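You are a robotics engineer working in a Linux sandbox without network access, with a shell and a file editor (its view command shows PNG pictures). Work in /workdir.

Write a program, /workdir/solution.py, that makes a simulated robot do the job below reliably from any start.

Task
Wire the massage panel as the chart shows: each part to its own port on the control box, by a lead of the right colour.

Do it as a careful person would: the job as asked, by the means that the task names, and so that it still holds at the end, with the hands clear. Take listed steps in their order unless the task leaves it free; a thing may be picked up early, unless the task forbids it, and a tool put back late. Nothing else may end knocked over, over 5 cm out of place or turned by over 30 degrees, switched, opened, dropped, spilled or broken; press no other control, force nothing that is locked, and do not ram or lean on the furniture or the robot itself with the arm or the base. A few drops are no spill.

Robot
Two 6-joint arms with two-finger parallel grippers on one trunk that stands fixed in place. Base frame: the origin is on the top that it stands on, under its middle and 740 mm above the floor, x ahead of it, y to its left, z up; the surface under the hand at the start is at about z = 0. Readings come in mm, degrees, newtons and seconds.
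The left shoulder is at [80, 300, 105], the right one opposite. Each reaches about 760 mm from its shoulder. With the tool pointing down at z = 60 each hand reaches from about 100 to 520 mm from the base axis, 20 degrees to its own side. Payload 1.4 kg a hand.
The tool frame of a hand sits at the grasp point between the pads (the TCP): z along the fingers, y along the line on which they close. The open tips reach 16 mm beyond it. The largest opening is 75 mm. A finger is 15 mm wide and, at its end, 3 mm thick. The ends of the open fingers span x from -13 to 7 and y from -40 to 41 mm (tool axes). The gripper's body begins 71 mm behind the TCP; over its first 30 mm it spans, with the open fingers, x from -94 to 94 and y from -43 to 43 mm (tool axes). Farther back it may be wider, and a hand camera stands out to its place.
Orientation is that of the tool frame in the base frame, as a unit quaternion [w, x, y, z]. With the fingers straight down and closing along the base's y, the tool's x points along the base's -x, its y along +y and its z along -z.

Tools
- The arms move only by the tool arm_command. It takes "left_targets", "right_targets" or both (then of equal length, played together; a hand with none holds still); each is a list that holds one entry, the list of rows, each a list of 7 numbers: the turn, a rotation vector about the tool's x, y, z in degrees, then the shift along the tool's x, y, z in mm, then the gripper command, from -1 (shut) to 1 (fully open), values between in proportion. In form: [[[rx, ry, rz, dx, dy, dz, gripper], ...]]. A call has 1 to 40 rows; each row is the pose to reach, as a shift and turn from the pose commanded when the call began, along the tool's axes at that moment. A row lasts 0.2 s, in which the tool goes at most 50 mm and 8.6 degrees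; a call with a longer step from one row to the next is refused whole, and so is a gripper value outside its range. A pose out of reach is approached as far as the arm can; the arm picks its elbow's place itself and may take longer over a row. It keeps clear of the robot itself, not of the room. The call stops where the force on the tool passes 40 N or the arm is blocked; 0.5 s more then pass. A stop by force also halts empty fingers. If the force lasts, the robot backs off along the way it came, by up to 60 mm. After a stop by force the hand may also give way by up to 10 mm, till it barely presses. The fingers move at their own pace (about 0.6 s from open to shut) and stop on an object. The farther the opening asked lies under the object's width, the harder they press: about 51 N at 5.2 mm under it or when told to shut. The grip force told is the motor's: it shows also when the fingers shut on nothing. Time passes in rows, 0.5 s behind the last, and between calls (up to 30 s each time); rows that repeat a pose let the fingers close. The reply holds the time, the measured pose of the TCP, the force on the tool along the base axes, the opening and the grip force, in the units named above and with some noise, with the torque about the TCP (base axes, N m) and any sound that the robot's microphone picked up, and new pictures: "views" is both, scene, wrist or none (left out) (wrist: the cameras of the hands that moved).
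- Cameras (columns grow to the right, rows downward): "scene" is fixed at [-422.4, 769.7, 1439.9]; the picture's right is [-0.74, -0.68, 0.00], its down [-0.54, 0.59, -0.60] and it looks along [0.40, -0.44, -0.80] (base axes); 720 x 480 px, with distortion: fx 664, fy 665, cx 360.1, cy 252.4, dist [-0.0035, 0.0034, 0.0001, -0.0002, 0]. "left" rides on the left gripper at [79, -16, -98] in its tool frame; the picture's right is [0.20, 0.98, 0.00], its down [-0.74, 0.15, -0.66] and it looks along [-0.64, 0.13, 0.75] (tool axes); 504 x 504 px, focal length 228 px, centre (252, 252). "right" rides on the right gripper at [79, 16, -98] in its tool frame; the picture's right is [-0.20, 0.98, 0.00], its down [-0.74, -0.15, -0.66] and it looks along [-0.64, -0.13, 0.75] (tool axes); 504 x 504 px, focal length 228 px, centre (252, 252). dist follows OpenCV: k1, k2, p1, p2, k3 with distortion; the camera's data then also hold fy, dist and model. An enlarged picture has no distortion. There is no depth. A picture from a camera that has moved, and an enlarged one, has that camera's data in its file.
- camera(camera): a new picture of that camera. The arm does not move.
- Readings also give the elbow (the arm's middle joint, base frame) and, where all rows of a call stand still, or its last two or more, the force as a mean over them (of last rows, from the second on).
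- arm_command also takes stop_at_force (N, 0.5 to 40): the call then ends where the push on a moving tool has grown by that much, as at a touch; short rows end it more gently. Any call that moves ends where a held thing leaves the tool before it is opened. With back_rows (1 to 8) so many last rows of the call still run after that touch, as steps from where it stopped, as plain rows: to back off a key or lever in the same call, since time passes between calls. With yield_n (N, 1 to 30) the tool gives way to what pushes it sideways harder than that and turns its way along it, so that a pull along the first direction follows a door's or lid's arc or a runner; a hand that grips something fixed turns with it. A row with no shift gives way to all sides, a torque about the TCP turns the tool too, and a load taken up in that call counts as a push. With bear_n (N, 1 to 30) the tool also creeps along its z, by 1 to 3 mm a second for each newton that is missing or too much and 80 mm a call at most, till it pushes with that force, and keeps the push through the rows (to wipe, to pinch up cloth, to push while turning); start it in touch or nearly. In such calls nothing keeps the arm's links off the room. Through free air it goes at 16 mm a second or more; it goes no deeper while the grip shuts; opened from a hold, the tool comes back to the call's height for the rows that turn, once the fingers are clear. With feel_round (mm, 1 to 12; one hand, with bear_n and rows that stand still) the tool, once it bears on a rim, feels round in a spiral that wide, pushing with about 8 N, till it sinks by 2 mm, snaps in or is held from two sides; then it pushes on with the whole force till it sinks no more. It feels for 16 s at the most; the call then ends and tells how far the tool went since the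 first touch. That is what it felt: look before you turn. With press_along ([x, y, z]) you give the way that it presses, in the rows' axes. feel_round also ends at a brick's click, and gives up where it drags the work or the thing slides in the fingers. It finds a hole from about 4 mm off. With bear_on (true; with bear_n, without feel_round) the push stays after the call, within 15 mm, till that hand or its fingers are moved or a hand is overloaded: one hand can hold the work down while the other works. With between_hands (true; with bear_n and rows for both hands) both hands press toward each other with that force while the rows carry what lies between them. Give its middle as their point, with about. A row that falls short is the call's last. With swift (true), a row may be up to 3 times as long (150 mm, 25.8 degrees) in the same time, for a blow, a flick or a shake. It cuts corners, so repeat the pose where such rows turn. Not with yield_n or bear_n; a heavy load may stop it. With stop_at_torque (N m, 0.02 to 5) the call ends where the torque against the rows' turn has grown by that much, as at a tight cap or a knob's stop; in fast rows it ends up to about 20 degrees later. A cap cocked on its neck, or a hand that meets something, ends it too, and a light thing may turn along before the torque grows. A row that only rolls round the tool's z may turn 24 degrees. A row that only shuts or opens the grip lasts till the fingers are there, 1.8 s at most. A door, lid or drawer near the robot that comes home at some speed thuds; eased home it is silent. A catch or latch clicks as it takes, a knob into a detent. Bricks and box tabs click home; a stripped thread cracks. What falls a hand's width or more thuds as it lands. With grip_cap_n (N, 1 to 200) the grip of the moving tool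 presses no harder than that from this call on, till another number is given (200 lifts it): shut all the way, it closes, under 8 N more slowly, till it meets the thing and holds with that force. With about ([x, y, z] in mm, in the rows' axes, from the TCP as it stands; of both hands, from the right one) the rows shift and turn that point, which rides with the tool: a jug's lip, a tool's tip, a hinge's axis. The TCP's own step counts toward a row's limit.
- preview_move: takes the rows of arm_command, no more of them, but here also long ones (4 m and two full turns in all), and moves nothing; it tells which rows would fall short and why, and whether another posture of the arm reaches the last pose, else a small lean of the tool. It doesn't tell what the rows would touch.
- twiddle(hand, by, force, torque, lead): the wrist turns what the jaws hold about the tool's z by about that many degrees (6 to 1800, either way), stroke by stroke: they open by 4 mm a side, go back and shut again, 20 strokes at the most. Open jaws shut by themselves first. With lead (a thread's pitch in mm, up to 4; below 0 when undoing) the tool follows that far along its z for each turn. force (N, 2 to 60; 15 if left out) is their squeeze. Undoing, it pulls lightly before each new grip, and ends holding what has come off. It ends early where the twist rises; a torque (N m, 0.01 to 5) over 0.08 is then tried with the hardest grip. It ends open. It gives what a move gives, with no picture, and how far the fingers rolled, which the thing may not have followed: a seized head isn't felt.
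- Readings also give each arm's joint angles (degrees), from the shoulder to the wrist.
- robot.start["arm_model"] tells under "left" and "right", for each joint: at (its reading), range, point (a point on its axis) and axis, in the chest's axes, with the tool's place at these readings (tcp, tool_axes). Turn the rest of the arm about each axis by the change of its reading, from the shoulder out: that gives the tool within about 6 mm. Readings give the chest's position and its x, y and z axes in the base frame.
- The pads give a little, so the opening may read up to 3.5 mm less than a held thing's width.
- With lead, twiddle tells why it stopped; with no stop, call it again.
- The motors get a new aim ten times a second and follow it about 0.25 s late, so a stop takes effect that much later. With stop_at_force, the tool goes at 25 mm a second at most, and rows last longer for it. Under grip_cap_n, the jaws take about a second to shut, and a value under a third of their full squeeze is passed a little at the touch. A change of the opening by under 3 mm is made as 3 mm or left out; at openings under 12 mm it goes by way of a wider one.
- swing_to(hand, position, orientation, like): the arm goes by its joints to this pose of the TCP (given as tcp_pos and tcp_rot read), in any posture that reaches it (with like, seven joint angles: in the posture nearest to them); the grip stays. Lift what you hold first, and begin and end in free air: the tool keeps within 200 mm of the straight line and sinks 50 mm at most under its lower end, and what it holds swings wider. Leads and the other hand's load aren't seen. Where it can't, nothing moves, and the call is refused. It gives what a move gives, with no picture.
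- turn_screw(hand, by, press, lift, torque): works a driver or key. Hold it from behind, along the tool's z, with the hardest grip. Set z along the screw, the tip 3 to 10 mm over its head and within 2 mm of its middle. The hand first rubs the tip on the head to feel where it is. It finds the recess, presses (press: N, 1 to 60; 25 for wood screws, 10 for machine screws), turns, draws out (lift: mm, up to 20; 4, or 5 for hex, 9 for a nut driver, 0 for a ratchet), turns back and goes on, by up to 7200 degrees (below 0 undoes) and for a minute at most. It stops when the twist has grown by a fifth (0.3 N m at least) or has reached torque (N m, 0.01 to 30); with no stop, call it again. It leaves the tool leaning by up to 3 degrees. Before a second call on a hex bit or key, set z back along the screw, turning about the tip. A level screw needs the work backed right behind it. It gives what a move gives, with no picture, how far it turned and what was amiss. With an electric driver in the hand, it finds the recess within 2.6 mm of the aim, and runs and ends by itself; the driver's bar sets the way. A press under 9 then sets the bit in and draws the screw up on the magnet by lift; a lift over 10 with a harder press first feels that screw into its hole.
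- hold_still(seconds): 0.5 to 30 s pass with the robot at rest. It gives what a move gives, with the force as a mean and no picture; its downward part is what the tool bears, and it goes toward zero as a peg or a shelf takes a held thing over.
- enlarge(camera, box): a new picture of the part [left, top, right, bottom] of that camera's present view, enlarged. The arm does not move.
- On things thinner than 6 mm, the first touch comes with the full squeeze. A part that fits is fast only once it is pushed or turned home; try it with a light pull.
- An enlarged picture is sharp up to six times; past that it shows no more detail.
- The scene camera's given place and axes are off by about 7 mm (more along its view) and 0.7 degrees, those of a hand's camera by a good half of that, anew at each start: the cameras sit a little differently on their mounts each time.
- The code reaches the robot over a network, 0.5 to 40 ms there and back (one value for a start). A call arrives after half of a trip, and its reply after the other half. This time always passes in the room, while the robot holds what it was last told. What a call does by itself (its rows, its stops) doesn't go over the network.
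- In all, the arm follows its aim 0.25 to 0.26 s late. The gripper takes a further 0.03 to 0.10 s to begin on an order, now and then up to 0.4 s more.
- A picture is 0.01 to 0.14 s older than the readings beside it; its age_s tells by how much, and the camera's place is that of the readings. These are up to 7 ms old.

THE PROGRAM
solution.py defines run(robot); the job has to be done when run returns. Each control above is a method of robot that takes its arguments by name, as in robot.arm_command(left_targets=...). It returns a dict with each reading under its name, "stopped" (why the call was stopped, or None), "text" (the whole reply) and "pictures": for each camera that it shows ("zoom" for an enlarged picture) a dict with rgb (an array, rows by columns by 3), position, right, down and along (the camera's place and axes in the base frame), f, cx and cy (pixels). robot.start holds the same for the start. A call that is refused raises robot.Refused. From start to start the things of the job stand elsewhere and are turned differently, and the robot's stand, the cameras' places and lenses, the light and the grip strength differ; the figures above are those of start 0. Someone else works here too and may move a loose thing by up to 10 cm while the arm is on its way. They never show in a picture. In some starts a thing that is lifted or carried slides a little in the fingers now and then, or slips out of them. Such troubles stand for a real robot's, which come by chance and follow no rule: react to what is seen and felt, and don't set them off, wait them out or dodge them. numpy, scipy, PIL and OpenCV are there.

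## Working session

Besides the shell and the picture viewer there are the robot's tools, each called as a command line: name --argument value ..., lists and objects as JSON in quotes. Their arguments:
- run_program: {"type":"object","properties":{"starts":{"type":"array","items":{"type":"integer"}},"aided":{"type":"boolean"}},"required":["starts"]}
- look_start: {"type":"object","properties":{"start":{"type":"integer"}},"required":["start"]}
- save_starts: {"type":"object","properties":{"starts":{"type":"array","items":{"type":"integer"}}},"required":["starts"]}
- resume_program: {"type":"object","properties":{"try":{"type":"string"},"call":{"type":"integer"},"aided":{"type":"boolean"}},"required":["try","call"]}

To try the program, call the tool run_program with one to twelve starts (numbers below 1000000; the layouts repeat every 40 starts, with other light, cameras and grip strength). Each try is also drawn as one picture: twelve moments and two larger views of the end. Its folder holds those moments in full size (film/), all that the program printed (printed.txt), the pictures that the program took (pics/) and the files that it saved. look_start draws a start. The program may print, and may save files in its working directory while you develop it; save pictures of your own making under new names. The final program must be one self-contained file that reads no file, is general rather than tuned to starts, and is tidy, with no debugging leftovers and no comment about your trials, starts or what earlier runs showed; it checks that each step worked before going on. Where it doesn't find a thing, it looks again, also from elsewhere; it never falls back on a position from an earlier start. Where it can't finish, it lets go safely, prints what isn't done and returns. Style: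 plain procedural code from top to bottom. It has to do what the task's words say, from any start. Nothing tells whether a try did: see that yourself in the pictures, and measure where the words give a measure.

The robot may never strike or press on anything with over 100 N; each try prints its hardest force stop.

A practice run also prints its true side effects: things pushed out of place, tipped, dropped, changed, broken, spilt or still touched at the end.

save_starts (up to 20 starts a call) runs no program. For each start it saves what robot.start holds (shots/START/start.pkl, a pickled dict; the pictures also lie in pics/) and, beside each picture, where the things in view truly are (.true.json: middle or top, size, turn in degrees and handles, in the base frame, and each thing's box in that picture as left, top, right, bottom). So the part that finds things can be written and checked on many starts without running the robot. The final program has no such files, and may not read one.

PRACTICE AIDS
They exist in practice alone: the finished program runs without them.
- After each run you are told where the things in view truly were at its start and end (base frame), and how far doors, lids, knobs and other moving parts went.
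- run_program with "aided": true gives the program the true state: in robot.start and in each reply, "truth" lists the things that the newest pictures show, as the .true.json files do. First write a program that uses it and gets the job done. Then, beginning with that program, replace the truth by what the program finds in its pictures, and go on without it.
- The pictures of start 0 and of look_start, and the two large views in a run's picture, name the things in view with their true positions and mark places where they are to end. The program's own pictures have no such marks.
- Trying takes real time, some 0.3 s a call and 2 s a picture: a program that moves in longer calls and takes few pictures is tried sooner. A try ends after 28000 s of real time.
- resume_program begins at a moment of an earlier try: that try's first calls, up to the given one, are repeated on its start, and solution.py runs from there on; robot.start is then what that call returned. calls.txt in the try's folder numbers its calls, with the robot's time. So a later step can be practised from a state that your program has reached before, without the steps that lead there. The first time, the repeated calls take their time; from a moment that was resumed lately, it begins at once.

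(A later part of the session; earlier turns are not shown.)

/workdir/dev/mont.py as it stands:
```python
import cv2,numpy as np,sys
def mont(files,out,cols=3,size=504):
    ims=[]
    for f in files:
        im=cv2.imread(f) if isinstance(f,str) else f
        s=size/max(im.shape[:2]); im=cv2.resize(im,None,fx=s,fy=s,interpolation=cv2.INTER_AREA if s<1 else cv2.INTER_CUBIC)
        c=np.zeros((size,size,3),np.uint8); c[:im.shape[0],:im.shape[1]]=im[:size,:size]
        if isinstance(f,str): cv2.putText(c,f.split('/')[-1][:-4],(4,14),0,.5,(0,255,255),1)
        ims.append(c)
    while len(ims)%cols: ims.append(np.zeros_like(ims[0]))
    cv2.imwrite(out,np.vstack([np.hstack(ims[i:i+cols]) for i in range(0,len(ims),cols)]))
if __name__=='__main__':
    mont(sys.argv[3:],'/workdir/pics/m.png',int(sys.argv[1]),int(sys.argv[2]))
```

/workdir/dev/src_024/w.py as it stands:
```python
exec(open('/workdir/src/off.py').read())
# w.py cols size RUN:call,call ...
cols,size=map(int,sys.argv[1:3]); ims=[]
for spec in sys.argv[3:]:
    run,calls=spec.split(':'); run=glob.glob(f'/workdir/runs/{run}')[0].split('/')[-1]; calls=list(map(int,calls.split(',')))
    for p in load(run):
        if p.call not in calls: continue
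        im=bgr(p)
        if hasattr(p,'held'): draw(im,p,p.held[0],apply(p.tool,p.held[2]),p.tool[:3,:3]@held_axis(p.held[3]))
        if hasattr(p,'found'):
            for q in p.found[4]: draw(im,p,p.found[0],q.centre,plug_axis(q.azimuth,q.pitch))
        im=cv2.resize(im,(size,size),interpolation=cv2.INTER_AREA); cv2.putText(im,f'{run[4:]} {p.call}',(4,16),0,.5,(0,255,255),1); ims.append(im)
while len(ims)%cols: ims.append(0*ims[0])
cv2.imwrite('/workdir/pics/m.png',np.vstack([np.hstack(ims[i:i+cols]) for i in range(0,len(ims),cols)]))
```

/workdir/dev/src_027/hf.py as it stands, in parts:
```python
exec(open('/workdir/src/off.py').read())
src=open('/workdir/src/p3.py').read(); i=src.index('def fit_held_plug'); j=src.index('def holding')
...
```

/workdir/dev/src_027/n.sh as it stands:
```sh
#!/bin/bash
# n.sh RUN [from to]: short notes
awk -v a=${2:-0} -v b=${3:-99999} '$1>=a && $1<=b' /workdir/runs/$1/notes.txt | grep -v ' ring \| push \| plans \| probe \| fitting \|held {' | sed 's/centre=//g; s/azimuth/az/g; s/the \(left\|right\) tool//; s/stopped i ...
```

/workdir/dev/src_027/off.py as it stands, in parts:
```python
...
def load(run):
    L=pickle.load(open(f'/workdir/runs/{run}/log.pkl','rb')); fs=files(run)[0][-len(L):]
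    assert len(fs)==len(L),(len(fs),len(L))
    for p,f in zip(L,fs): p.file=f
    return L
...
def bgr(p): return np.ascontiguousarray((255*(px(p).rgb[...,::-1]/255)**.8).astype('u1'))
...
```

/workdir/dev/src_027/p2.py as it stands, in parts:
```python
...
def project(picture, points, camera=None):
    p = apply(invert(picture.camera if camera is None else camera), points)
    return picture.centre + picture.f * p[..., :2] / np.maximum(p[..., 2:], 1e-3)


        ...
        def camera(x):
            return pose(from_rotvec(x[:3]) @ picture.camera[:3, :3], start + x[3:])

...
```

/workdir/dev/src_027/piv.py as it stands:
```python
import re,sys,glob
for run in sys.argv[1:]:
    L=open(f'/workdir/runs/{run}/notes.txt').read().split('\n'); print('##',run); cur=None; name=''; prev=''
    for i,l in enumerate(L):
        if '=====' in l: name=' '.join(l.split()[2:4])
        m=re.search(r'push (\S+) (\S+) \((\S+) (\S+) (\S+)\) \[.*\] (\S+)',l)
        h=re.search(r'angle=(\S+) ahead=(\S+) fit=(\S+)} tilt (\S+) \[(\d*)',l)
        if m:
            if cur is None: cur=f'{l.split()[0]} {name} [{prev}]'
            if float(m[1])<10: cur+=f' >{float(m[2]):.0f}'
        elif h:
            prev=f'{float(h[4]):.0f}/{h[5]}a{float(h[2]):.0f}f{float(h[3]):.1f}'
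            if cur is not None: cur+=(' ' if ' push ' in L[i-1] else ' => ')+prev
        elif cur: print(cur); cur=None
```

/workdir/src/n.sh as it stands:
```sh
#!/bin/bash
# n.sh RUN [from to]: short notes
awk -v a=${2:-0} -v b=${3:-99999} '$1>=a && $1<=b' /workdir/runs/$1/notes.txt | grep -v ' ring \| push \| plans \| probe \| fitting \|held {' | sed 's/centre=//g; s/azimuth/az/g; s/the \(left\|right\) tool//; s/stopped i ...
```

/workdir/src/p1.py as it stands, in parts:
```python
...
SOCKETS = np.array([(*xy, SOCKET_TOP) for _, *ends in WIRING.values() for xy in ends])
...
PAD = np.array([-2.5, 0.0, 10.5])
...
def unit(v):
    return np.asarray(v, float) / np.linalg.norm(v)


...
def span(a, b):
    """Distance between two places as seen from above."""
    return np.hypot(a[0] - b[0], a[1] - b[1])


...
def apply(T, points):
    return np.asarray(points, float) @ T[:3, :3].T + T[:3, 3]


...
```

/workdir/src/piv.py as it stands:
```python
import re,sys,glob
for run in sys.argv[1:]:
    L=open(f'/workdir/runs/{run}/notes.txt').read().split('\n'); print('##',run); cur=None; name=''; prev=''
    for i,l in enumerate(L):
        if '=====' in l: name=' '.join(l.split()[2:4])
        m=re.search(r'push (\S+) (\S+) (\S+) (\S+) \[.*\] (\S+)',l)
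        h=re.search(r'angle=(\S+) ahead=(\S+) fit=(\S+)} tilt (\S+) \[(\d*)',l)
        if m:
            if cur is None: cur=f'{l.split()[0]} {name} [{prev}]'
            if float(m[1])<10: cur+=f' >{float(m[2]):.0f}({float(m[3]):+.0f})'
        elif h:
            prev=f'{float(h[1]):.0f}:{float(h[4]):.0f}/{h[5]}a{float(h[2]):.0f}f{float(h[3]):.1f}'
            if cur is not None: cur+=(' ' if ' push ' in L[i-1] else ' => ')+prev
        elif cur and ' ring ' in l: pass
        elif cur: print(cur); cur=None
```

```bash
cd /workdir/src; cat > tr.sh <<'E'
#!/bin/bash
# tr.sh RUN PATTERN N: the N notes before each such trouble
grep -v ' ring \| plans \| probe \| panel \| look ' /workdir/runs/$1/notes.txt | grep -B$3 "TROUBLE.*$2" | sed 's/centre=//g; s/azimuth/az/g; s/the \(left\|right\) tool//; s/stopped in row//; s/held {angle=/H{/; s/ahead=/a/; s/ fit=/ f/g; s/\.0 / /g' | cut -c1-${4:-150}
E
chmod +x tr.sh; ./n.sh 028_start7 | awk '/M2 1/{f=1} f' | grep -v 'look\|panel' | cut -c1-190 | head -48
```

```text
404 ===== M2 1 t 586.9
409 free {(-14.5 -198.7 5.3) az=238.6 pitch=-1.24 roll=0 fit=0.88} right {wall=[(80.0 -122.0 36.0) 270] az=-106.8 tilt=25 cost=112.9}
411 pick {(-15.7 -197.9 7.8) az=241.2 pitch=-2.3 roll=45 fit=0.77} {cost=45.0 point=(-12.3 -191.8 7.5) az=261.2 tilt=-10 gap=28.0 back=7}
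418   gap 11.1 54.8
434 STOP  10 (right hand): the force on the tool passed its limit at 45 N (the readings are from after the stop); the commanded pose is now the measured one
434 TROUBLE  10 (right hand): the force on the tool passed its limit at 45 N (the readings are from after the stop); the commanded pose is now the measured one
445 ===== M2 1 t 651.1
469 free None None None
471   short [n: row 1 (row 1: joint 4 at its end (1 is at the shoulder); short by 12.0 mm and 0.0 degrees)] travel
472   short [n: row 1 (row 1: joint 4 at its end (1 is at the shoulder); short by 10.0 mm and 0.0 degrees)] glide
473   short [n: row 2 (row 2: joint 4 at its end (1 is at the shoulder); short by 17.0 mm and 4.0 degrees)] move
474   short [n: row 2 (row 2: joint 4 at its end (1 is at the shoulder); short by 13.0 mm and 6.0 degrees)] move
475   short [n: row 1 (row 1: joint 4 at its end (1 is at the shoulder); short by 7.0 mm and 4.0 degrees)] move
476   short [n: row 2 (row 2: joint 4 at its end (1 is at the shoulder); short by 7.0 mm and 3.0 degrees)] move
477   short [n: row 3 (row 3: joint 4 at its end (1 is at the shoulder); short by 6.0 mm and 3.0 degrees)] move
478   short [n: row 3 (row 3: joint 4 at its end (1 is at the shoulder); short by 5.0 mm and 2.0 degrees)] move
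483 TROUBLE the fingers missed the seated plug
489 ===== M2 1 t 727.1
497  side {(12.7 -190.2 17.6) az=215.3 pitch=50.7 roll=0 fit=0.72} {(14.2 -188.7 14.4) az=212.9 pitch=38.7 roll=45 fit=0.65}
497 free {(14.2 -188.7 14.4) az=212.9 pitch=38.7 roll=45 fit=0.65} right {wall=[(80.0 -122.0 36.0) 270] az=-106.8 tilt=25 cost=53.9}
500 pick {(15.1 -187.9 13.3) az=206.2 pitch=33.7 roll=0 fit=0.71} {cost=15.0 point=(20.3 -185.3 17.2) az=206.2 tilt=0 gap=28.0 back=7}
505   gap 11.1 55.1
533   short [an: row 6 (row 6: joint 4 at its end (1 is at the shoulder); short by 6.0 mm and 5.0 degrees)] swing_over
543   hop 0 aim (-0.9 -7.4 -4.5) tip (-0.3 -8.3 -6.2) miss (0.1 8.8) [2.4 -0.20 0.10]
546   hop 1 aim (-0.8 1.3 -10.7) tip (1.3 2.0 -11.1) miss (-8.0 -9.1) [0.40 0.50 1.20]
547   feel (-2.2 3.8 -14.5) [-3.7 -6.4 25.5] False
548   feel (-4.0 3.2 -21.6) [-3.0 -6.8 29.0] False
549   eased (-0.7 4.0 -11.5) [-2.7 -1.8 10.2]
551 TROUBLE the plug sits badly in the fingers
562 ===== M2 1 t 836.3
566 free {(-6.3 -198.9 5.8) az=232.1 pitch=-5.7 roll=0 fit=0.83} right {wall=[(80.0 -122.0 36.0) 270] az=-106.8 tilt=25 cost=112.9}
568 pick {(-6.0 -197.8 7.0) az=234.4 pitch=-4.7 roll=45 fit=0.78} {cost=69.0 point=(-3.1 -193.7 6.6) az=254.4 tilt=-10 gap=28.0 back=5}
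575   gap 11.1 55.7
591 STOP  11 (right hand): the force on the tool passed its limit at 48 N (the readings are from after the stop); the commanded pose is now the measured one
591 TROUBLE  11 (right hand): the force on the tool passed its limit at 48 N (the readings are from after the stop); the commanded pose is now the measured one
601 ===== M2 1 t 900.4
610  side {(-22.8 -188.3 17.3) az=215.4 pitch=48.2 roll=0 fit=0.70} {(-21.7 -187.2 14.0) az=214.3 pitch=36.8 roll=45 fit=0.72}
610 free {(-21.7 -187.2 14.0) az=214.3 pitch=36.8 roll=45 fit=0.72} right {wall=[(80.0 -122.0 36.0) 270] az=-106.8 tilt=25 cost=48.9}
613 pick {(-22.4 -186.2 14.2) az=214.8 pitch=39.6 roll=45 fit=0.68} {cost=10.0 point=(-17.9 -183.2 18.6) az=214.8 tilt=-5 gap=28.0 back=7}
618   gap 0.00 42.1
618 TROUBLE the fingers missed the plug
626 ===== M2 1 t 945.0
```

```bash
cd /workdir/src; python3 piv.py 028_start43 028_start46 028_start11 | grep 'HEAT\|M4\|##' | cut -c1-170; ./tr.sh 028_start43 'did not go' 7; ./tr.sh 028_start46 'did not go' 6
```

```text
## 028_start43
545 HEAT 0 [78:62/60a7f2.7] >0(+1) 28:11/18a-5f0.7 => 30:17/21a4f2.8
559 HEAT 0 [30:13/17a4f2.9] >3(-3) 25:7/1a4f1.6 => 29:12/17a4f2.8
571 HEAT 0 [30:13/17a4f2.8] >3(-3) 28:10/1a4f1.5 => 29:12/17a4f2.8
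583 HEAT 0 [30:13/17a4f2.8] >2(-3) 27:10/16a4f1.6 => 29:13/17a4f2.8
595 HEAT 0 [30:13/16a4f2.8] >2(-3) 27:9/15a4f1.6 => 29:12/16a4f2.8
607 HEAT 0 [30:13/16a4f2.8] >1(-2) 24:6/1a4f1.4 => 29:12/16a4f2.8
642 HEAT 0 [89:72/23a7f2.0] >0(-1) 26:9/3a6f1.1 => 26:13/6a6f2.4
759 HEAT 0 [88:62/59a7f2.7] >0(+2) 9:8/0a1f1.5 => 30:18/24a4f2.2
773 HEAT 0 [29:13/21a4f2.3] >5(-5) 11:7/0a1f0.2 => 10:6/21a1f2.2
792 HEAT 0 [26:9/20a4f2.4] >1(-2) 46:29/0a2f-0.0 => 28:12/21a4f2.4
804 HEAT 0 [31:14/20a4f2.6] >1(-3) 7:10/0a0f0.1 => 29:13/20a4f2.4
816 HEAT 0 [29:12/20a4f2.5] >1(-1) 19:1/0a3f0.2 => 29:12/20a4f2.4
851 HEAT 0 [49:32/50a3f2.4] >0(+2) 6:11/1a-2f1.4 => 24:9/15a2f2.7
900 HEAT 1 [77:44/42a6f2.7] >0(-2) 35:2/6a5f2.4 => 36:6/9a5f2.8
946 M4 0 [77:60/59a6f2.2] >0(+1) 21:4/8a3f2.1 => 20:6/9a3f2.5
992 M4 1 [80:63/59a5f2.4] >0(+0) 23:6/10a2f1.9 >0(+1) 22:5/5a2f1.8 => 19:5/9a1f2.2
## 028_start46
582 HEAT 0 [77:60/59a7f2.8] >0(+1) 12:5/12a-4f0.7 => 26:12/15a5f2.8
632 HEAT 1 [83:42/45a5f2.5] >0(-0) 20:21/16a4f2.2 => 21:17/14a4f2.7
676 HEAT 1 [65:24/24a4f2.7] >0(-2) 39:2/0a4f2.0 => 39:1/2a4f2.4
724 M4 0 [74:53/55a6f2.2] >0(-0) 25:4/8a4f2.0 => 25:6/9a4f2.3
868 M4 0 [85:63/59a13f2.1] >0(-1) 26:5/6a10f2.1 => 25:8/9a10f2.5
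900 M4 0 [34:10/12a8f2.4] >-2(-0) 32:11/15a8f2.1 >0(+0) 32:11/16a8f2.1 >5(-0) 32:11/16a8f2.1 >9(+1) 32:11/16a8f2.1 => 33:12/15a8f2.3
919 M4 0 [35:14/16a8f2.4] >15(-0) 32:11/15a8f2.1 => 33:12/15a8f2.3
931 M4 0 [34:13/16a8f2.4] >17(-0) 33:12/15a8f2.1 => 33:12/15a8f2.4
943 M4 0 [35:14/15a8f2.5] >19(-1) 33:12/15a8f2.1 => 33:12/16a8f2.3
983 M4 0 [81:64/59a7f2.5] >0(-1) 26:9/14a4f2.1 >0(+1) 22:5/6a3f2.0 => 19:5/10a2f2.4
1059 M4 1 [77:59/a5f2.1] >0(+1) 19:2/7a2f1.9 => 18:5/10a2f2.2
## 028_start11
551 HEAT 0 [77:60/59a5f2.8] >0(+3) 18:2/1a-5f0.6 => 25:11/15a3f2.8
623 HEAT 1 [83:50/53a5f2.5] >0(+2) 15:17/14a3f2.3 => 17:13/11a4f2.6
668 HEAT 1 [71:38/41a3f2.5] >0(+2) 12:20/3a1f2.1 => 22:8/1a2f2.6
720 M4 0 [79:62/60a5f2.3] >0(-0) 23:7/14a1f2.1 >-0(+3) 19:2/3a1f1.8 => 14:2/4a0f2.0
781 M4 1 [81:64/59a7f2.4] >0(-1) 24:7/13a4f1.9 >-0(+0) 25:8/9a4f1.9 >3(-0) 21:4/5a3f1.8 => 17:3/8a3f2.3
836 M4 1 [29:12/18a3f2.3] >2(-5) 23:5/16a2f2.0 >-2(-1) 26:8/16a3f2.0 >-1(-2) 25:8/15a3f2.0 >-0(-2) 25:7/15a2f2.0 => 27:12/18a3f2.4
871 M4 1 [27:10/16a3f2.3] >1(-4) 23:5/14a2f2.0 >-2(-1) 24:6/14a2f2.0 >-1(-1) 25:8/15a2f2.0 >-0(-2) 25:8/14a2f1.9 => 27:12/17a2f2.4
921 M4 1 [76:59/51a2f2.3] >0(-0) 29:12/22a1f1.9 >2(-0) 26:9/15a0f2.0 >4(-1) 25:8/13a-0f2.0 >5(-1) 23:6/12a-1f2.0 => 20:6/16a-1f1.9
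601   H{29 a4 f2.8} tilt 12.3 [16]
601  fitting False
603   H{30 a4.2 f2.8} tilt 13.1 [16]
607   push 15 1.42 -2.7 0.41 [1.30 -0.20 0.30] 7.0
609   push 6 1.42 -1.7 1.47 [2.1 0.10 1.20] 6.5
610   H{24 a3.8 f1.45} tilt 6.3 [1 15]
613   H{29 a4 f2.8} tilt 12.1 [16]
613 TROUBLE the plug did not go in
--
717   hop 0 aim (1.3 -7.4 -4.5) tip (-0.1 -6.7 -5.1) miss (-1.6 1.1) [-0.10 1.6 0.00]
720   hop 1 aim (-0.3 -6.3 -9.6) tip (-1.1 -5.8 -6.7) miss (0.2 -1.3) [0.30 1.30 6.6]
721   feel (-2.3 -0.8 -4.8) [-3.6 7.1 25.1] False
722   feel (-3.8 0.6 -9.8) [-4.4 7.8 28.4] False
723   feel (-4 0.6 -10.7) [-4.2 8.5 29.6] False
724   eased (-1.7 -1 -1.0) [-0.20 1.40 7.7]
726   H{26 a5.8 f2.5} tilt 2.3 [8]
726 TROUBLE the plug did not go in
--
810   H{29 a4.4 f2.4} tilt 12.7 [20]
810  fitting False
812   H{29 a4.4 f2.5} tilt 12 [20]
816   push 15 1.06 -2.5 0.56 [0.70 -1.20 1.00] 6.7
818   push 6 1.06 -1.45 0.36 [2.7 -2.5 0.20] 6.8
819   H{19 a2.8 f0.18} tilt 1.3 [0 19]
822   H{29 a4.4 f2.4} tilt 12.3 [20]
822 TROUBLE the plug did not go in
633   push 27 0.00 -0.89 1.7 [1.5 2.5 0.80] 5.5
634   push 15 0.00 0.97 -0.05 [0.70 2.6 -0.40] 5.8
636   push 6 0.00 -0.43 -0.09 [0.60 1.5 1.10] 6.2
637   H{20 a3.8 f2.2} tilt 20.7 [16]
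640   H{21 a4 f2.7} tilt 16.8 [14]
640  fitting None
640 TROUBLE the plug did not go in
--
824   hop 2 aim (-0.9 1.3 -4.6) tip (0 0.3 -1.5) miss (0.3 -0.2) [0.30 0.10 6.7]
825   feel (-0.2 -0.5 -5.5) [-7 -3.9 24.9] False
826   feel (-1.7 -2.1 -10.7) [-8.6 -5.1 28.7] False
827   feel (-1.3 -2.2 -11.4) [-9.3 -5.7 29.6] False
828   eased (0.4 -0.1 -1.5) [-4.2 -1.7 8.5]
830   H{26 a3.6 f2.4} tilt 0.9 [2]
830 TROUBLE the plug did not go in
--
937  fitting False
939   H{35 a8.4 f2.5} tilt 13.8 [15]
943   push 15 19.2 -0.62 0.17 [1.6 0.90 0.00] 6.3
945   push 6 19.2 -0.73 -0.59 [0.60 -0.20 -0.10] 7.1
946   H{33 a8.2 f2.1} tilt 11.6 [15]
949   H{33 a8.4 f2.3} tilt 12 [16]
949 TROUBLE the plug did not go in
```

```bash
cd /workdir/src; sed -n '/^5[2-6][0-9] /p' ../runs/028_start43/notes.txt | grep -v 'ring\|plans' | sed 's/centre=//g; s/azimuth/az/g' | cut -c1-140 | head -32; python3 w.py 4 330 028_start43:535-566 028_start43:755-765
```

```text
520   hop 1 aim (-3.1 2.4 -4.1) tip (-2.9 3.0 -2.2) miss (1.6 -2.9) [-1.7 -0.60 7.5]
521 [heard: snap]
521   feel (-1.3 -0.6 -10.8) [-4.0 3.6 25.9] True
522   eased (0.1 -0.7 -6.0) [-2.3 1.00 4.0]
528 panel (-0.1 0.2) 0.11 0.58
528 ===== HEAT 0 t 778.1
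530  look left (-170.0 290.0 6.0) [{(-170.1 260.4 6.2) az=182.5 pitch=-4.6 roll=0 fit=0.97}]
532 pick {(-171.3 259.5 5.5) az=181.8 pitch=-1.05 roll=0 fit=1.01} {cost=0.00 point=(-164.3 259.8 5.4) az=181.8 tilt=-15 gap=28.0 back=7}
535   probe (-1.3 -0.3 -1.1) [0.90 0.80 3.4]
537   gap 11.0 57.9
539   held {angle=75.0 ahead=6.8 fit=2.5} tilt 90.0 [90]
539 wall [(-57.0 145.0 36.0) 180]
539  fitting False
541   held {angle=78.0 ahead=6.6 fit=2.7} tilt 61.5 [60]
545   push 40 0.00 -5.9 0.80 [-0.10 0.90 -0.30] 7.6
546   push 27 0.00 -8.3 1.06 [4.4 0.00 -0.40] 5.9
547   push 15 0.00 -6.2 2.3 [2.1 0.50 0.00] 7.3
549   push 6 0.00 0.58 -0.33 [4.3 -0.80 1.30] 6.5
550   held {angle=28.0 ahead=-5.2 fit=0.67} tilt 11.1 [18]
553   held {angle=30.0 ahead=4.2 fit=2.8} tilt 17.4 [21]
553  fitting False
555   held {angle=30.0 ahead=4.2 fit=2.9} tilt 13.2 [17]
559   push 15 3.4 -3.6 0.45 [2.6 -0.20 0.10] 6.7
561   push 6 3.4 -3.3 0.69 [0.60 0.00 -0.30] 7.7
562   held {angle=25.0 ahead=4.0 fit=1.6} tilt 7.0 [1 15]
565   held {angle=29.0 ahead=4.0 fit=2.8} tilt 12.4 [17]
565  fitting False
567   held {angle=30.0 ahead=4.2 fit=2.8} tilt 13.2 [17]
```

View /workdir/pics/m.png

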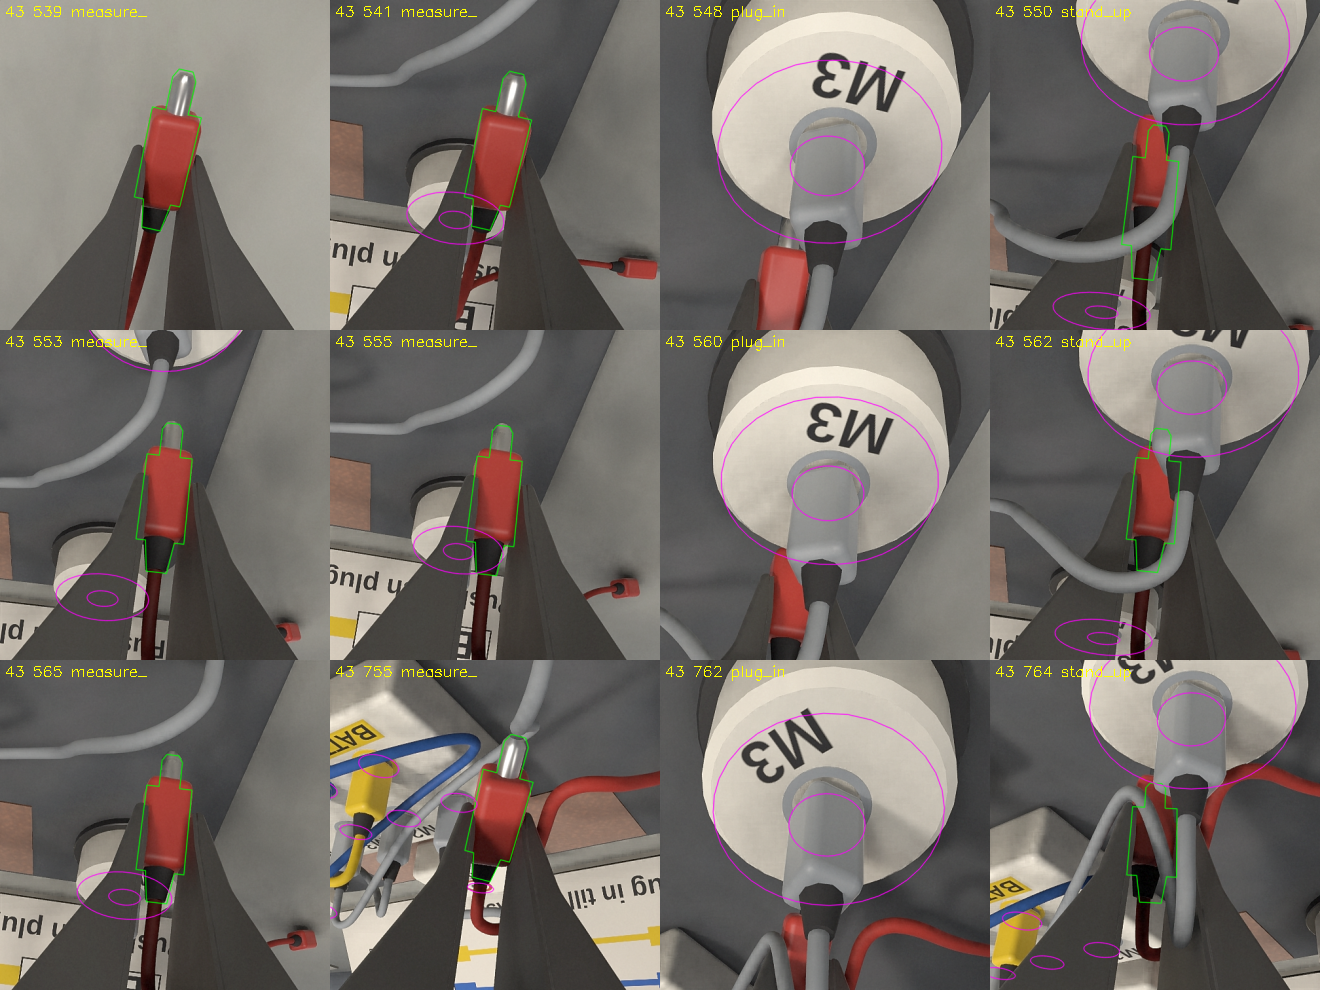

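```bash
cd /workdir/src; python3 w.py 5 270 028_start46:817-824,904-913,946 028_start11:838-848 028_start43:717-720; sed -n '/^8[0-3][0-9] /p' ../runs/028_start46/notes.txt | grep -v 'ring\|plans' | sed 's/centre=//g; s/azimuth/az/g' | cut -c1-140 | head -8;  sed -n '/^7[3-9][0-9] /p' ../runs/028_start46/notes.txt | grep -v 'ring\|plans' | sed 's/centre=//g; s/azimuth/az/g' | cut -c1-140 | head -40
```

```text
801   hop 0 aim (7.4 1.3 -4.5) tip (6.4 0.7 -0.3) miss (-7.3 -1.5) [-0.40 1.00 8.8]
804   hop 1 aim (0.1 -0.2 -4.8) tip (-0.1 0.0 -1.3) miss (-0.3 0.7) [-0.40 0.40 5.7]
807   hop 2 aim (-0.1 0.4 -4.8) tip (-0.3 0.2 -1.3) miss (0.0 0.7) [-1.20 -0.10 7.0]
808   feel (-0.3 -1.7 -5.8) [-7.6 -3.9 26.0] False
809   feel (-2.1 -2.4 -10.9) [-8.3 -4.1 30.0] False
810   feel (-2.2 -2.5 -11.7) [-8.6 -4.3 29.8] False
811   eased (0.1 -0.5 -1.7) [-4.8 -3.3 9.4]
813   held {angle=25.0 ahead=3.4 fit=2.5} tilt 1.9 [2]
732   held {angle=25.0 ahead=3.6 fit=2.3} tilt 6.0 [9]
732  fitting {cost=0.00 az=190 tilt=27.0}
736   held {angle=25.0 ahead=3.6 fit=2.2} tilt 2.3 [1]
740   hop 0 aim (7.4 1.3 -4.5) tip (7.3 0.5 -0.2) miss (-8.5 -1.1) [-0.50 0.30 7.1]
743   hop 1 aim (-1.1 0.2 -4.7) tip (0.5 -1.0 -0.4) miss (-3.3 2.2) [0.30 0.20 8.5]
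746   hop 2 aim (-3.7 2.0 -4.7) tip (-1.3 0.8 -1.3) miss (3.2 -0.8) [0.10 -0.30 7.5]
749   hop 3 aim (-1.2 1.3 -4.7) tip (0.1 0.0 -1.0) miss (1.4 -0.0) [0.20 1.00 6.7]
752   hop 4 aim (-0.1 1.3 -4.7) tip (1.2 -0.6 -0.5) miss (-1.5 -0.2) [-0.30 1.6 7.9]
755   hop 5 aim (-1.3 1.2 -4.7) tip (-0.6 -0.3 -1.1) miss (-0.3 0.5) [0.00 0.40 6.0]
756   feel (-0.3 -1.0 -4.9) [-6.5 -3.4 25.8] False
757   feel (-1.7 -2.9 -11.0) [-8.6 -4.5 30.1] False
758   feel (-1.2 -2.8 -10.8) [-8.2 -4.5 29.6] False
759   eased (0.3 -0.6 -0.6) [-3.7 -1.9 7.8]
761   held {angle=25.0 ahead=3.6 fit=2.4} tilt 1.8 [2]
761  fitting {cost=0.00 az=190 tilt=27.0}
763   held {angle=25.0 ahead=3.6 fit=2.4} tilt 1.9 [2]
768   hop 0 aim (7.4 1.3 -4.5) tip (7.1 -0.1 -0.5) miss (-8.1 -0.3) [-0.60 -0.40 9.1]
771   hop 1 aim (-0.7 1.0 -5.0) tip (-0.5 -0.4 -1.6) miss (-0.0 0.8) [-1.9 -1.6 5.5]
774   hop 2 aim (-0.7 1.6 -5.0) tip (-0.3 -0.4 -1.5) miss (-0.2 0.6) [-0.30 0.30 8.7]
775   feel (-0.6 -0.6 -5.3) [-6.9 -3.8 25.8] False
776   feel (-1.4 -1.8 -9.8) [-9.4 -5.5 29.8] False
777   feel (-1.7 -2.2 -10.4) [-8.9 -4.2 29.7] False
778   eased (0.4 -0.0 -0.3) [-4.5 -2.4 7.5]
780   held {angle=25.0 ahead=3.6 fit=2.5} tilt 1.7 [2]
780  fitting {cost=0.00 az=190 tilt=27.0}
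782   held {angle=25.0 ahead=3.6 fit=2.4} tilt 2.2 [2]
787   hop 0 aim (7.4 1.3 -4.5) tip (6.3 0.7 0.2) miss (-8.0 -0.0) [0.50 0.80 8.4]
790   hop 1 aim (-0.6 1.3 -4.3) tip (-0.7 1.6 -1.0) miss (-0.1 -0.7) [-0.20 1.30 6.8]
791   feel (0.3 -1.7 -5.2) [-7.6 -3.5 25.9] False
792   feel (-0.8 -3.3 -11.1) [-8.2 -4.1 29.6] False
793   feel (-1.3 -2.8 -11.1) [-9.7 -3.7 30.9] False
794   eased (1.2 -1.0 -0.8) [-4.1 -2.1 8.5]
796   held {angle=25.0 ahead=3.6 fit=2.4} tilt 2.3 [2]
796  fitting {cost=0.00 az=190 tilt=27.0}
798   held {angle=25.0 ahead=3.6 fit=2.4} tilt 2.2 [2]
```

View /workdir/pics/m.png

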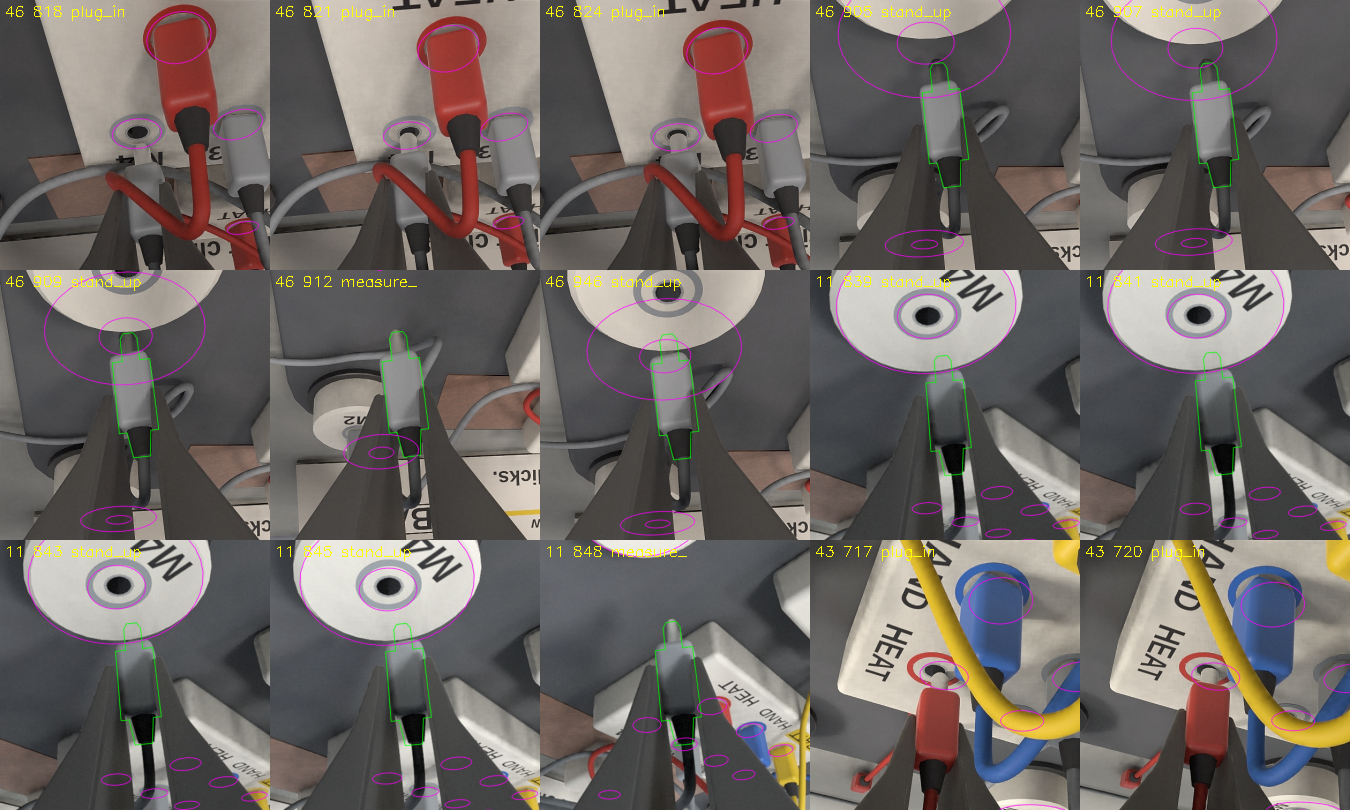

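```bash
cd /workdir/src; cat > tq.py <<'E'
exec(open('/workdir/src/off.py').read())
run=sys.argv[1]; calls=list(map(int,sys.argv[2].split(',')))
for p in load(run):
    if p.call in calls: print(p.call,[(t['name'][:2],tuple(int(v) for v in t['centre']),t.get('tilt')) for t in p.truth])
E
python3 tq.py 028_start46 740,755,774,790,807,818,821,824; python3 tq.py 028_start43 717,720; grep -n 'panel' ../runs/028_start46/notes.txt | tail -5; python3 - <<'E'
import sys; sys.argv=['x']
exec(open('/workdir/src/off.py').read())
ims=[]
for run,calls in (('028_start46',(790,824)),('028_start43',(720,520))):
    for p in load(run):
        if p.call in calls:
            im=bgr(p); u,v=project(p,min(SOCKETS,key=lambda s:span(s,apply(p.tool,PAD)))).astype(int); ims.append(cv2.resize(im[max(0,v-70):max(0,v-70)+170,u-80:u+80],(320,340),interpolation=cv2.INTER_CUBIC))
cv2.imwrite('/workdir/pics/m.png',np.hstack(ims))
E
```

```text
740 [('gr', (427, 116, 48), 0), ('gr', (496, 213, 47), 0), ('gr', (428, 52, 47), 1), ('gr', (336, 213, 47), 1), ('gr', (427, 84, 47), 1), ('gr', (496, -77, 48), 1), ('gr', (436, 21, 57), 1), ('gr', (422, -171, 11), 64), ('re', (391, 32, 47), 0), ('re', (511, 68, 47), 1)]
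755 [('gr', (427, 116, 48), 0), ('gr', (496, 213, 47), 0), ('gr', (428, 52, 47), 1), ('gr', (336, 213, 47), 1), ('gr', (427, 84, 47), 1), ('gr', (496, -77, 48), 1), ('gr', (429, 20, 56), 1), ('gr', (421, -174, 11), 64), ('re', (391, 32, 47), 0), ('re', (511, 68, 47), 1)]
774 [('gr', (427, 116, 48), 0), ('gr', (496, 213, 47), 0), ('gr', (428, 52, 47), 1), ('gr', (337, 213, 47), 1), ('gr', (427, 84, 47), 1), ('gr', (496, -76, 48), 1), ('gr', (429, 20, 56), 2), ('gr', (419, -172, 11), 62), ('re', (391, 32, 47), 0), ('re', (512, 68, 47), 1)]
790 [('gr', (427, 116, 48), 0), ('gr', (496, 213, 47), 0), ('gr', (428, 52, 47), 1), ('gr', (337, 213, 47), 0), ('gr', (427, 84, 47), 1), ('gr', (496, -76, 48), 1), ('gr', (429, 21, 56), 1), ('gr', (417, -169, 11), 62), ('re', (392, 32, 47), 0), ('re', (512, 68, 47), 1)]
807 [('gr', (427, 116, 48), 0), ('gr', (497, 213, 47), 0), ('gr', (428, 52, 47), 1), ('gr', (337, 213, 47), 0), ('gr', (427, 84, 47), 1), ('gr', (497, -76, 48), 1), ('gr', (430, 20, 55), 2), ('gr', (411, -173, 10), 66), ('re', (392, 32, 47), 0), ('re', (512, 69, 47), 1)]
818 [('gr', (428, 116, 48), 0), ('gr', (497, 213, 47), 0), ('gr', (428, 52, 47), 1), ('gr', (337, 213, 47), 0), ('gr', (428, 84, 47), 1), ('gr', (497, -76, 48), 1), ('gr', (436, 21, 57), 2), ('gr', (410, -168, 11), 64), ('re', (392, 32, 47), 0), ('re', (512, 69, 47), 1)]
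821 [('gr', (428, 116, 48), 0), ('gr', (497, 213, 47), 0), ('gr', (428, 52, 47), 1), ('gr', (337, 213, 47), 0), ('gr', (428, 84, 47), 1), ('gr', (497, -76, 48), 1), ('gr', (430, 20, 56), 2), ('gr', (408, -171, 10), 65), ('re', (392, 32, 47), 0), ('re', (512, 69, 47), 1)]
824 [('gr', (428, 116, 48), 1), ('gr', (497, 213, 47), 0), ('gr', (428, 52, 47), 1), ('gr', (337, 213, 47), 0), ('gr', (428, 84, 47), 1), ('gr', (497, -76, 48), 1), ('gr', (430, 21, 56), 2), ('gr', (408, -171, 10), 65), ('re', (392, 32, 47), 0), ('re', (512, 69, 47), 1)]
717 [('gr', (425, 47, 47), 0), ('gr', (496, 143, 47), 1), ('gr', (424, -16, 47), 1), ('gr', (336, 146, 47), 1), ('gr', (425, 15, 47), 0), ('gr', (491, -146, 48), 1), ('gr', (230, -301, 6), 90), ('gr', (517, -313, 6), 90), ('re', (390, -35, 56), 7), ('re', (403, -234, 8), 80)]
720 [('gr', (425, 47, 47), 0), ('gr', (496, 143, 47), 1), ('gr', (424, -16, 47), 1), ('gr', (336, 146, 47), 1), ('gr', (425, 15, 47), 0), ('gr', (491, -146, 48), 1), ('gr', (230, -301, 6), 90), ('gr', (517, -313, 6), 90), ('re', (389, -34, 55), 7), ('re', (403, -238, 8), 81)]
366:701 panel (-0.1 -0.0) -0.02 0.55
455:843 panel (0.6 0.3) 0.10 0.54
521:961 panel (-12.7 -8.6) -4.1 0.54
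522:963 panel (-0.7 0.4) -0.06 0.59
598:1083 panel (-0.3 0.6) -0.02 0.57
```

View /workdir/pics/m.png

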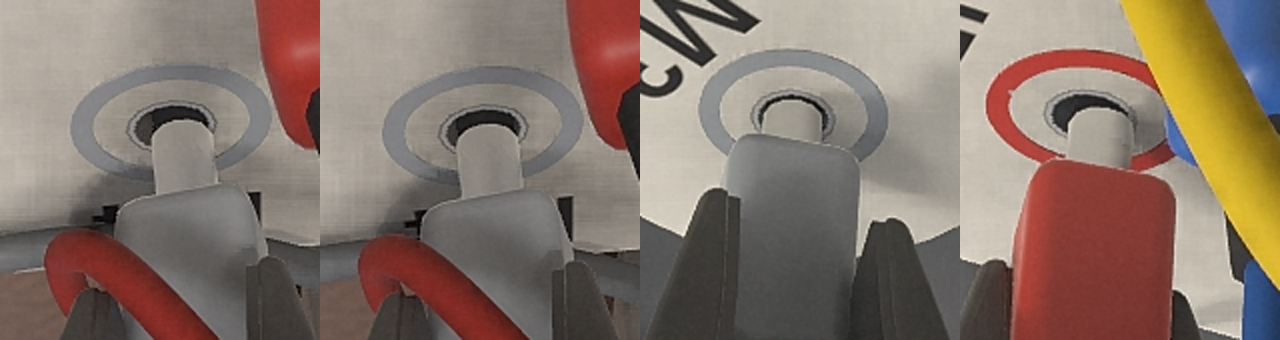

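```bash
cd /workdir/src; f(){ awk -v a=$2 -v b=$3 '$1>=a && $1<=b' ../runs/$1/notes.txt | grep -v 'ring\|plans\|push\|probe' | sed 's/centre=//g; s/azimuth/az/g; s/held {angle=/H{/' | cut -c1-130; }; f 028_start11 795 833 | head -30; echo; f 028_start46 876 899
```

```text
795   H{18.0 ahead=2.8 fit=2.2} tilt 1.3 [2]
798   hop 0 aim (5.1 5.5 -4.5) tip (5.3 4.5 0.5) miss (-7.8 -6.7) [-2.1 -2.0 17.4]
801   hop 1 aim (-2.7 -1.2 -4.0) tip (-2.2 -1.7 -0.5) miss (0.7 0.7) [-1.5 -0.80 13.1]
804   hop 2 aim (-2.1 -0.7 -4.0) tip (-2.3 -0.8 0.4) miss (-0.2 -1.2) [-1.8 -1.5 13.0]
807   hop 3 aim (-2.3 -1.7 -4.0) tip (-1.7 -2.3 -0.7) miss (0.2 1.2) [-2.4 -2.3 11.6]
810   hop 4 aim (-2.2 -0.7 -4.0) tip (-1.7 -1.9 -0.4) miss (0.3 0.1) [-1.8 -1.30 13.2]
811   feel (-0.7 -0.1 -4.1) [-4.8 -3.1 26.1] False
812   feel (-1.1 -0.4 -11.8) [-6.3 -4.6 29.8] False
813   feel (-1.2 -0.5 -12.3) [-6.3 -5.0 29.7] False
814   eased (0.4 0.7 -6.2) [-2.1 -1.40 3.3]
816   H{22.0 ahead=2.8 fit=2.3} tilt 2.7 [7]
816  fitting {cost=0.00 az=-133.2 tilt=24.0}
818   H{22.0 ahead=2.8 fit=2.2} tilt 1.7 [2]
821   hop 0 aim (5.1 5.5 -4.5) tip (4.1 5.2 -0.4) miss (-6.9 -6.5) [-2.8 -2.9 15.1]
824   hop 1 aim (-1.8 -1.1 -4.9) tip (-2.6 -0.7 -1.7) miss (0.6 0.3) [-2.3 -2.8 13.5]
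825   feel (0.1 0.1 -4.4) [-6.1 -5.0 26.0] False
826   feel (1.7 2.1 -5.8) [-7.4 -6.5 28.9] False
827   feel (1.7 2.1 -5.8) [-7.5 -5.9 29.4] False
828   eased (3.2 2.6 -0.3) [-0.90 -0.30 -0.50]
830   H{30.0 ahead=2.6 fit=2.2} tilt 5.7 [11]
830  fitting False
832   H{29.0 ahead=2.8 fit=2.3} tilt 12.2 [18]

876   H{25.0 ahead=9.6 fit=2.5} tilt 7.7 [9]
876  fitting {cost=0.00 az=190 tilt=27.0}
880   H{25.0 ahead=9.4 fit=2.4} tilt 2.2 [1]
884   hop 0 aim (7.4 1.3 -4.5) tip (6.9 0.0 -0.3) miss (-7.3 0.5) [-0.80 0.40 5.2]
887   hop 1 aim (0.1 1.8 -4.8) tip (0.2 1.3 -1.7) miss (0.8 -0.1) [0.40 1.7 5.1]
888   feel (5.0 0.6 -5.4) [-5.2 -3.4 24.5] False
889   feel (5.1 -0.6 -15.8) [-8.2 -4.3 27.0] False
890   feel (4.0 -1.0 -17.7) [-8.1 -3.4 30.1] False
891   eased (6.0 0.2 -8.0) [-4.0 -3.2 9.1]
893   H{33.0 ahead=8.4 fit=2.2} tilt 9.2 [13]
893  fitting False
895   H{34.0 ahead=8.4 fit=2.4} tilt 9.6 [12]
```

```bash
cd /workdir/src; cat > hop.py <<'E'
exec(open('/workdir/src/off.py').read())
import re
rows=[]
for run in sys.argv[1:]:
    L=load(run); N=open(f'/workdir/runs/{run}/notes.txt').read().split('\n'); P={p.call:p for p in L}; cur=[]
    for l in N:
        m=re.match(r'(\d+) +hop (\d) aim \((.*?)\) tip \((.*?)\) miss \((.*?)\)',l)
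        if m:
            p=P[int(m[1])]; tip=np.array(m[4].split(),float); miss=np.array(m[5].split(),float)
            if m[2]=='0': floor=tip[2]; cur=[]
            s=min(SOCKETS,key=lambda s:span(s,apply(p.tool,PAD))); d=p.camera[:3,3]-s; w=unit(d*[1,1,0])[:2]; cot=np.hypot(*d[:2])/d[2]
            C=p.error[6:9]*[1,1,0]; t=sorted(p.truth,key=lambda t:np.linalg.norm(t['centre']+C-s-[0,0,21]))[:1]
            t=t[0] if t and span(t[0]['centre']+C,s)<22 and t[0]['centre'][2]>50 else None
            cur.append((int(m[2]),floor-tip[2],miss@w,miss@[-w[1],w[0]],cot,t['centre'][2] if t else np.nan,t['tilt'] if t else np.nan))
        if ' eased ' in l and cur:
            rows.append((run,l.split()[0],ok,cur)); cur=[]
        if ' feel ' in l: ok=l.endswith('True')
pickle.dump(rows,open('/workdir/dev/hops.pkl','wb'))
A=np.array([r[3][-1] for r in rows if r[2]]); F=np.array([r[3][0] for r in rows])
print(len(rows),'pushes',len(A),'clicked; hop-0 true z',np.nanmean(F[:,5]))
for lo,hi in((-9,.6),(.6,1.2),(1.2,1.8),(1.8,2.4),(2.4,3),(3,9)):
    B=A[(A[:,1]>lo)&(A[:,1]<=hi)]; print('sunk',lo,hi,len(B),'miss along %.1f+-%.1f'%(B[:,2].mean(),B[:,2].std()),'across %.1f+-%.1f'%(B[:,3].mean(),B[:,3].std()),'+sunk*cot %.1f+-%.1f'%((B[:,2]+B[:,1]*B[:,4]).mean(),(B[:,2]+B[:,1]*B[:,4]).std()),'true z %.1f'%np.nanmean(B[:,5]),'cot %.2f'%B[:,4].mean())
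print('hops',np.bincount(A[:,0].astype(int)))
for r in rows:
    if not r[2]: print(r[0][4:],r[1],np.array(r[3][-1]).round(1))
E
python3 hop.py 028_start{7,8,9,10,11,12,23,43,46,59,85,120} 027_start{4,6}
```

```text
189 pushes 158 clicked; hop-0 true z 57.16379310344828
sunk -9 0.6 2 miss along 0.2+-0.5 across -0.1+-0.6 +sunk*cot 0.8+-0.4 true z 55.5 cot 1.27
sunk 0.6 1.2 8 miss along -0.3+-0.2 across 0.2+-0.3 +sunk*cot 0.8+-0.2 true z 55.2 cot 1.24
sunk 1.2 1.8 24 miss along -2.4+-1.6 across -0.1+-0.6 +sunk*cot -0.3+-1.5 true z 54.6 cot 1.37
sunk 1.8 2.4 36 miss along -3.2+-0.7 across 0.1+-0.4 +sunk*cot -0.5+-0.8 true z 53.9 cot 1.24
sunk 2.4 3 54 miss along -3.7+-0.9 across 0.1+-0.5 +sunk*cot -0.4+-0.8 true z 53.5 cot 1.22
sunk 3 9 34 miss along -4.6+-0.7 across 0.1+-0.3 +sunk*cot -0.0+-0.4 true z 52.9 cot 1.30
hops [  0 140  16   1   0   1]
start7 549 [  1.    4.9 -11.2   4.5   0.5  61.  145. ]
start10 436 [ 2.   0.8 -0.2  0.1  1.3 56.   0. ]
start10 454 [ 2.   0.6 -0.   0.2  1.3 55.   0. ]
start11 578 [ 2.   1.1 -0.2  0.3  1.4 56.   2. ]
start11 814 [ 4.   0.9 -0.3  0.1  1.2 56.   2. ]
start11 828 [ 1.   1.3 -0.7  0.1  1.5 55.   1. ]
start11 863 [ 2.   0.8  0.5  0.4  1.7 56.   3. ]
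start11 949 [ 1.   2.2 -2.9 -0.9  1.5 54.   7. ]
start11 966 [ 2.   1.9 -1.1 -0.6  1.5 54.  10. ]
start11 983 [ 1.   2.9 -4.  -0.8  1.8 53.   7. ]
start11 999 [ 1.   1.5 -2.7 -0.9  1.7 54.   7. ]
start11 1013 [ 1.   1.7 -3.5 -0.9  1.7 54.   6. ]
start23 248 [ 1.   2.7 -3.4  0.5  1.2  nan  nan]
start23 344 [ 5.  -0.4 -0.8  0.2  1.4  nan  nan]
start23 408 [ 1.   3.3 -4.4  0.6  1.3  nan  nan]
start23 427 [ 2.  -0.3 -0.5 -0.4  1.2  nan  nan]
start43 666 [ 1.   2.4 -3.6  0.1  1.5 55.   8. ]
start43 681 [ 1.   2.6 -3.6 -0.1  1.6 55.   8. ]
start43 695 [ 1.   1.2 -0.4  0.9  1.5 56.   8. ]
start43 710 [ 1.   2.1 -3.3 -0.   1.5 56.   7. ]
start43 724 [ 1.   1.6 -1.3  0.2  1.5 55.   7. ]
start46 142 [2.  0.4 0.6 0.5 1.4 nan nan]
start46 759 [ 5.   0.9  0.3 -0.5  1.5 56.   1. ]
start46 778 [ 2.   1.   0.2 -0.6  1.5 56.   2. ]
start46 794 [ 1.   1.2  0.1  0.7  1.5 56.   1. ]
start46 811 [ 2.   1.  -0.  -0.7  1.5 55.   2. ]
start46 828 [ 2.   1.4 -0.3  0.2  1.5 56.   2. ]
start46 891 [ 1.   1.4 -0.8  0.1  1.4 55.   1. ]
start46 1008 [  1.    1.9 -13.3  -0.5   1.3   nan   nan]
start46 1023 [ 1.   1.5 -5.6  0.7  1.3  nan  nan]
start85 415 [ 2.   1.  -0.5  0.3  1.2 55.   0. ]
```

```bash
cd /workdir/src; f(){ awk -v a=$2 -v b=$3 '$1>=a && $1<=b' ../runs/$1/notes.txt | grep -v 'ring\|plans' | sed 's/centre=//g; s/azimuth/az/g; s/held {angle=/H{/' | cut -c1-130; }; f 028_start7 418 434; grep -n '^ *43[2-5] \|^43[2-5]' ../runs/028_start7/calls.txt | cut -c1-200; for s in 11 12 46 85 120; do ./tr.sh 028_start$s 'sits badly' 3 150; done; python3 w.py 5 270 028_start7:420-433 028_start7:500-531 | head
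```

```text
418   gap 11.1 54.8
420   H{73.0 ahead=10.0 fit=2.2} tilt 83.1 [82]
420  fitting False
423   H{81.0 ahead=10.2 fit=2.5} tilt 52.9 [44]
427   push 40 0.00 -6.0 0.23 [1.10 3.5 0.00] 6.5
428   push 27 0.00 -3.5 1.5 [1.9 3.0 1.30] 5.5
429   push 15 0.00 -3.4 2.4 [2.9 4.3 1.00] 5.9
431   push 6 0.00 1.16 0.42 [-3.6 1.10 1.20] 6.6
432   H{27.0 ahead=7.8 fit=2.0} tilt 2.5 [4]
434 STOP stopped in row 10 (right hand): the force on the tool passed its limit at 45 N (the readings are from after the stop); th
434 TROUBLE stopped in row 10 (right hand): the force on the tool passed its limit at 45 N (the readings are from after the stop);
432:432 625.2 s enlarge
433:433 626.4 s arm_command
434:434 628.9 s arm_command
435:435 630.0 s arm_command
284 pick {(-22.3 260.3 10.5) az=111.7 pitch=25.6 roll=0 f0.83} {cost=0.00 point=(-20 254.5 13.5) az=111.7 tilt=-15 gap=28 back=7}
290   gap 10.8 54.2
292   H{50 a17.8 f1.9} tilt 65.2 [90]
292 TROUBLE the plug sits badly in the fingers
116   push 6 0.00 2.5 -0.36 [0.10 0.70 -0.30] 7.0
117   H{19 a-5.6 f2.3} tilt 2.8 []
120   H{21 a-5.2 f2.6} tilt 7.9 []
120 TROUBLE the plug sits badly in the fingers
307 pick {(-20.2 264.7 7.0) az=112 pitch=11.3 roll=0 f0.90} {cost=0.00 point=(-17.6 258.4 8.4) az=112 tilt=-15 gap=28 back=7}
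314   gap 10.8 54.4
316   H{60 a16.6 f2.0} tilt 75.3 [90]
316 TROUBLE the plug sits badly in the fingers
122   H{19 a-2.4 f2.7} tilt 6.1 []
122  fitting {cost=0.00 az=-135 tilt=21.0}
125   H{18 a-2.8 f2.5} tilt 2.7 []
125 TROUBLE the plug sits badly in the fingers
288 pick {(-21.6 262.7 7.2) az=113.2 pitch=13.6 roll=0 f0.84} {cost=0.00 point=(-18.9 256.4 8.8) az=113.2 tilt=-15 gap=28 back=7}
294   gap 10.9 50.9
296   H{56 a16.8 f2.0} tilt 70.9 [90]
296 TROUBLE the plug sits badly in the fingers
```

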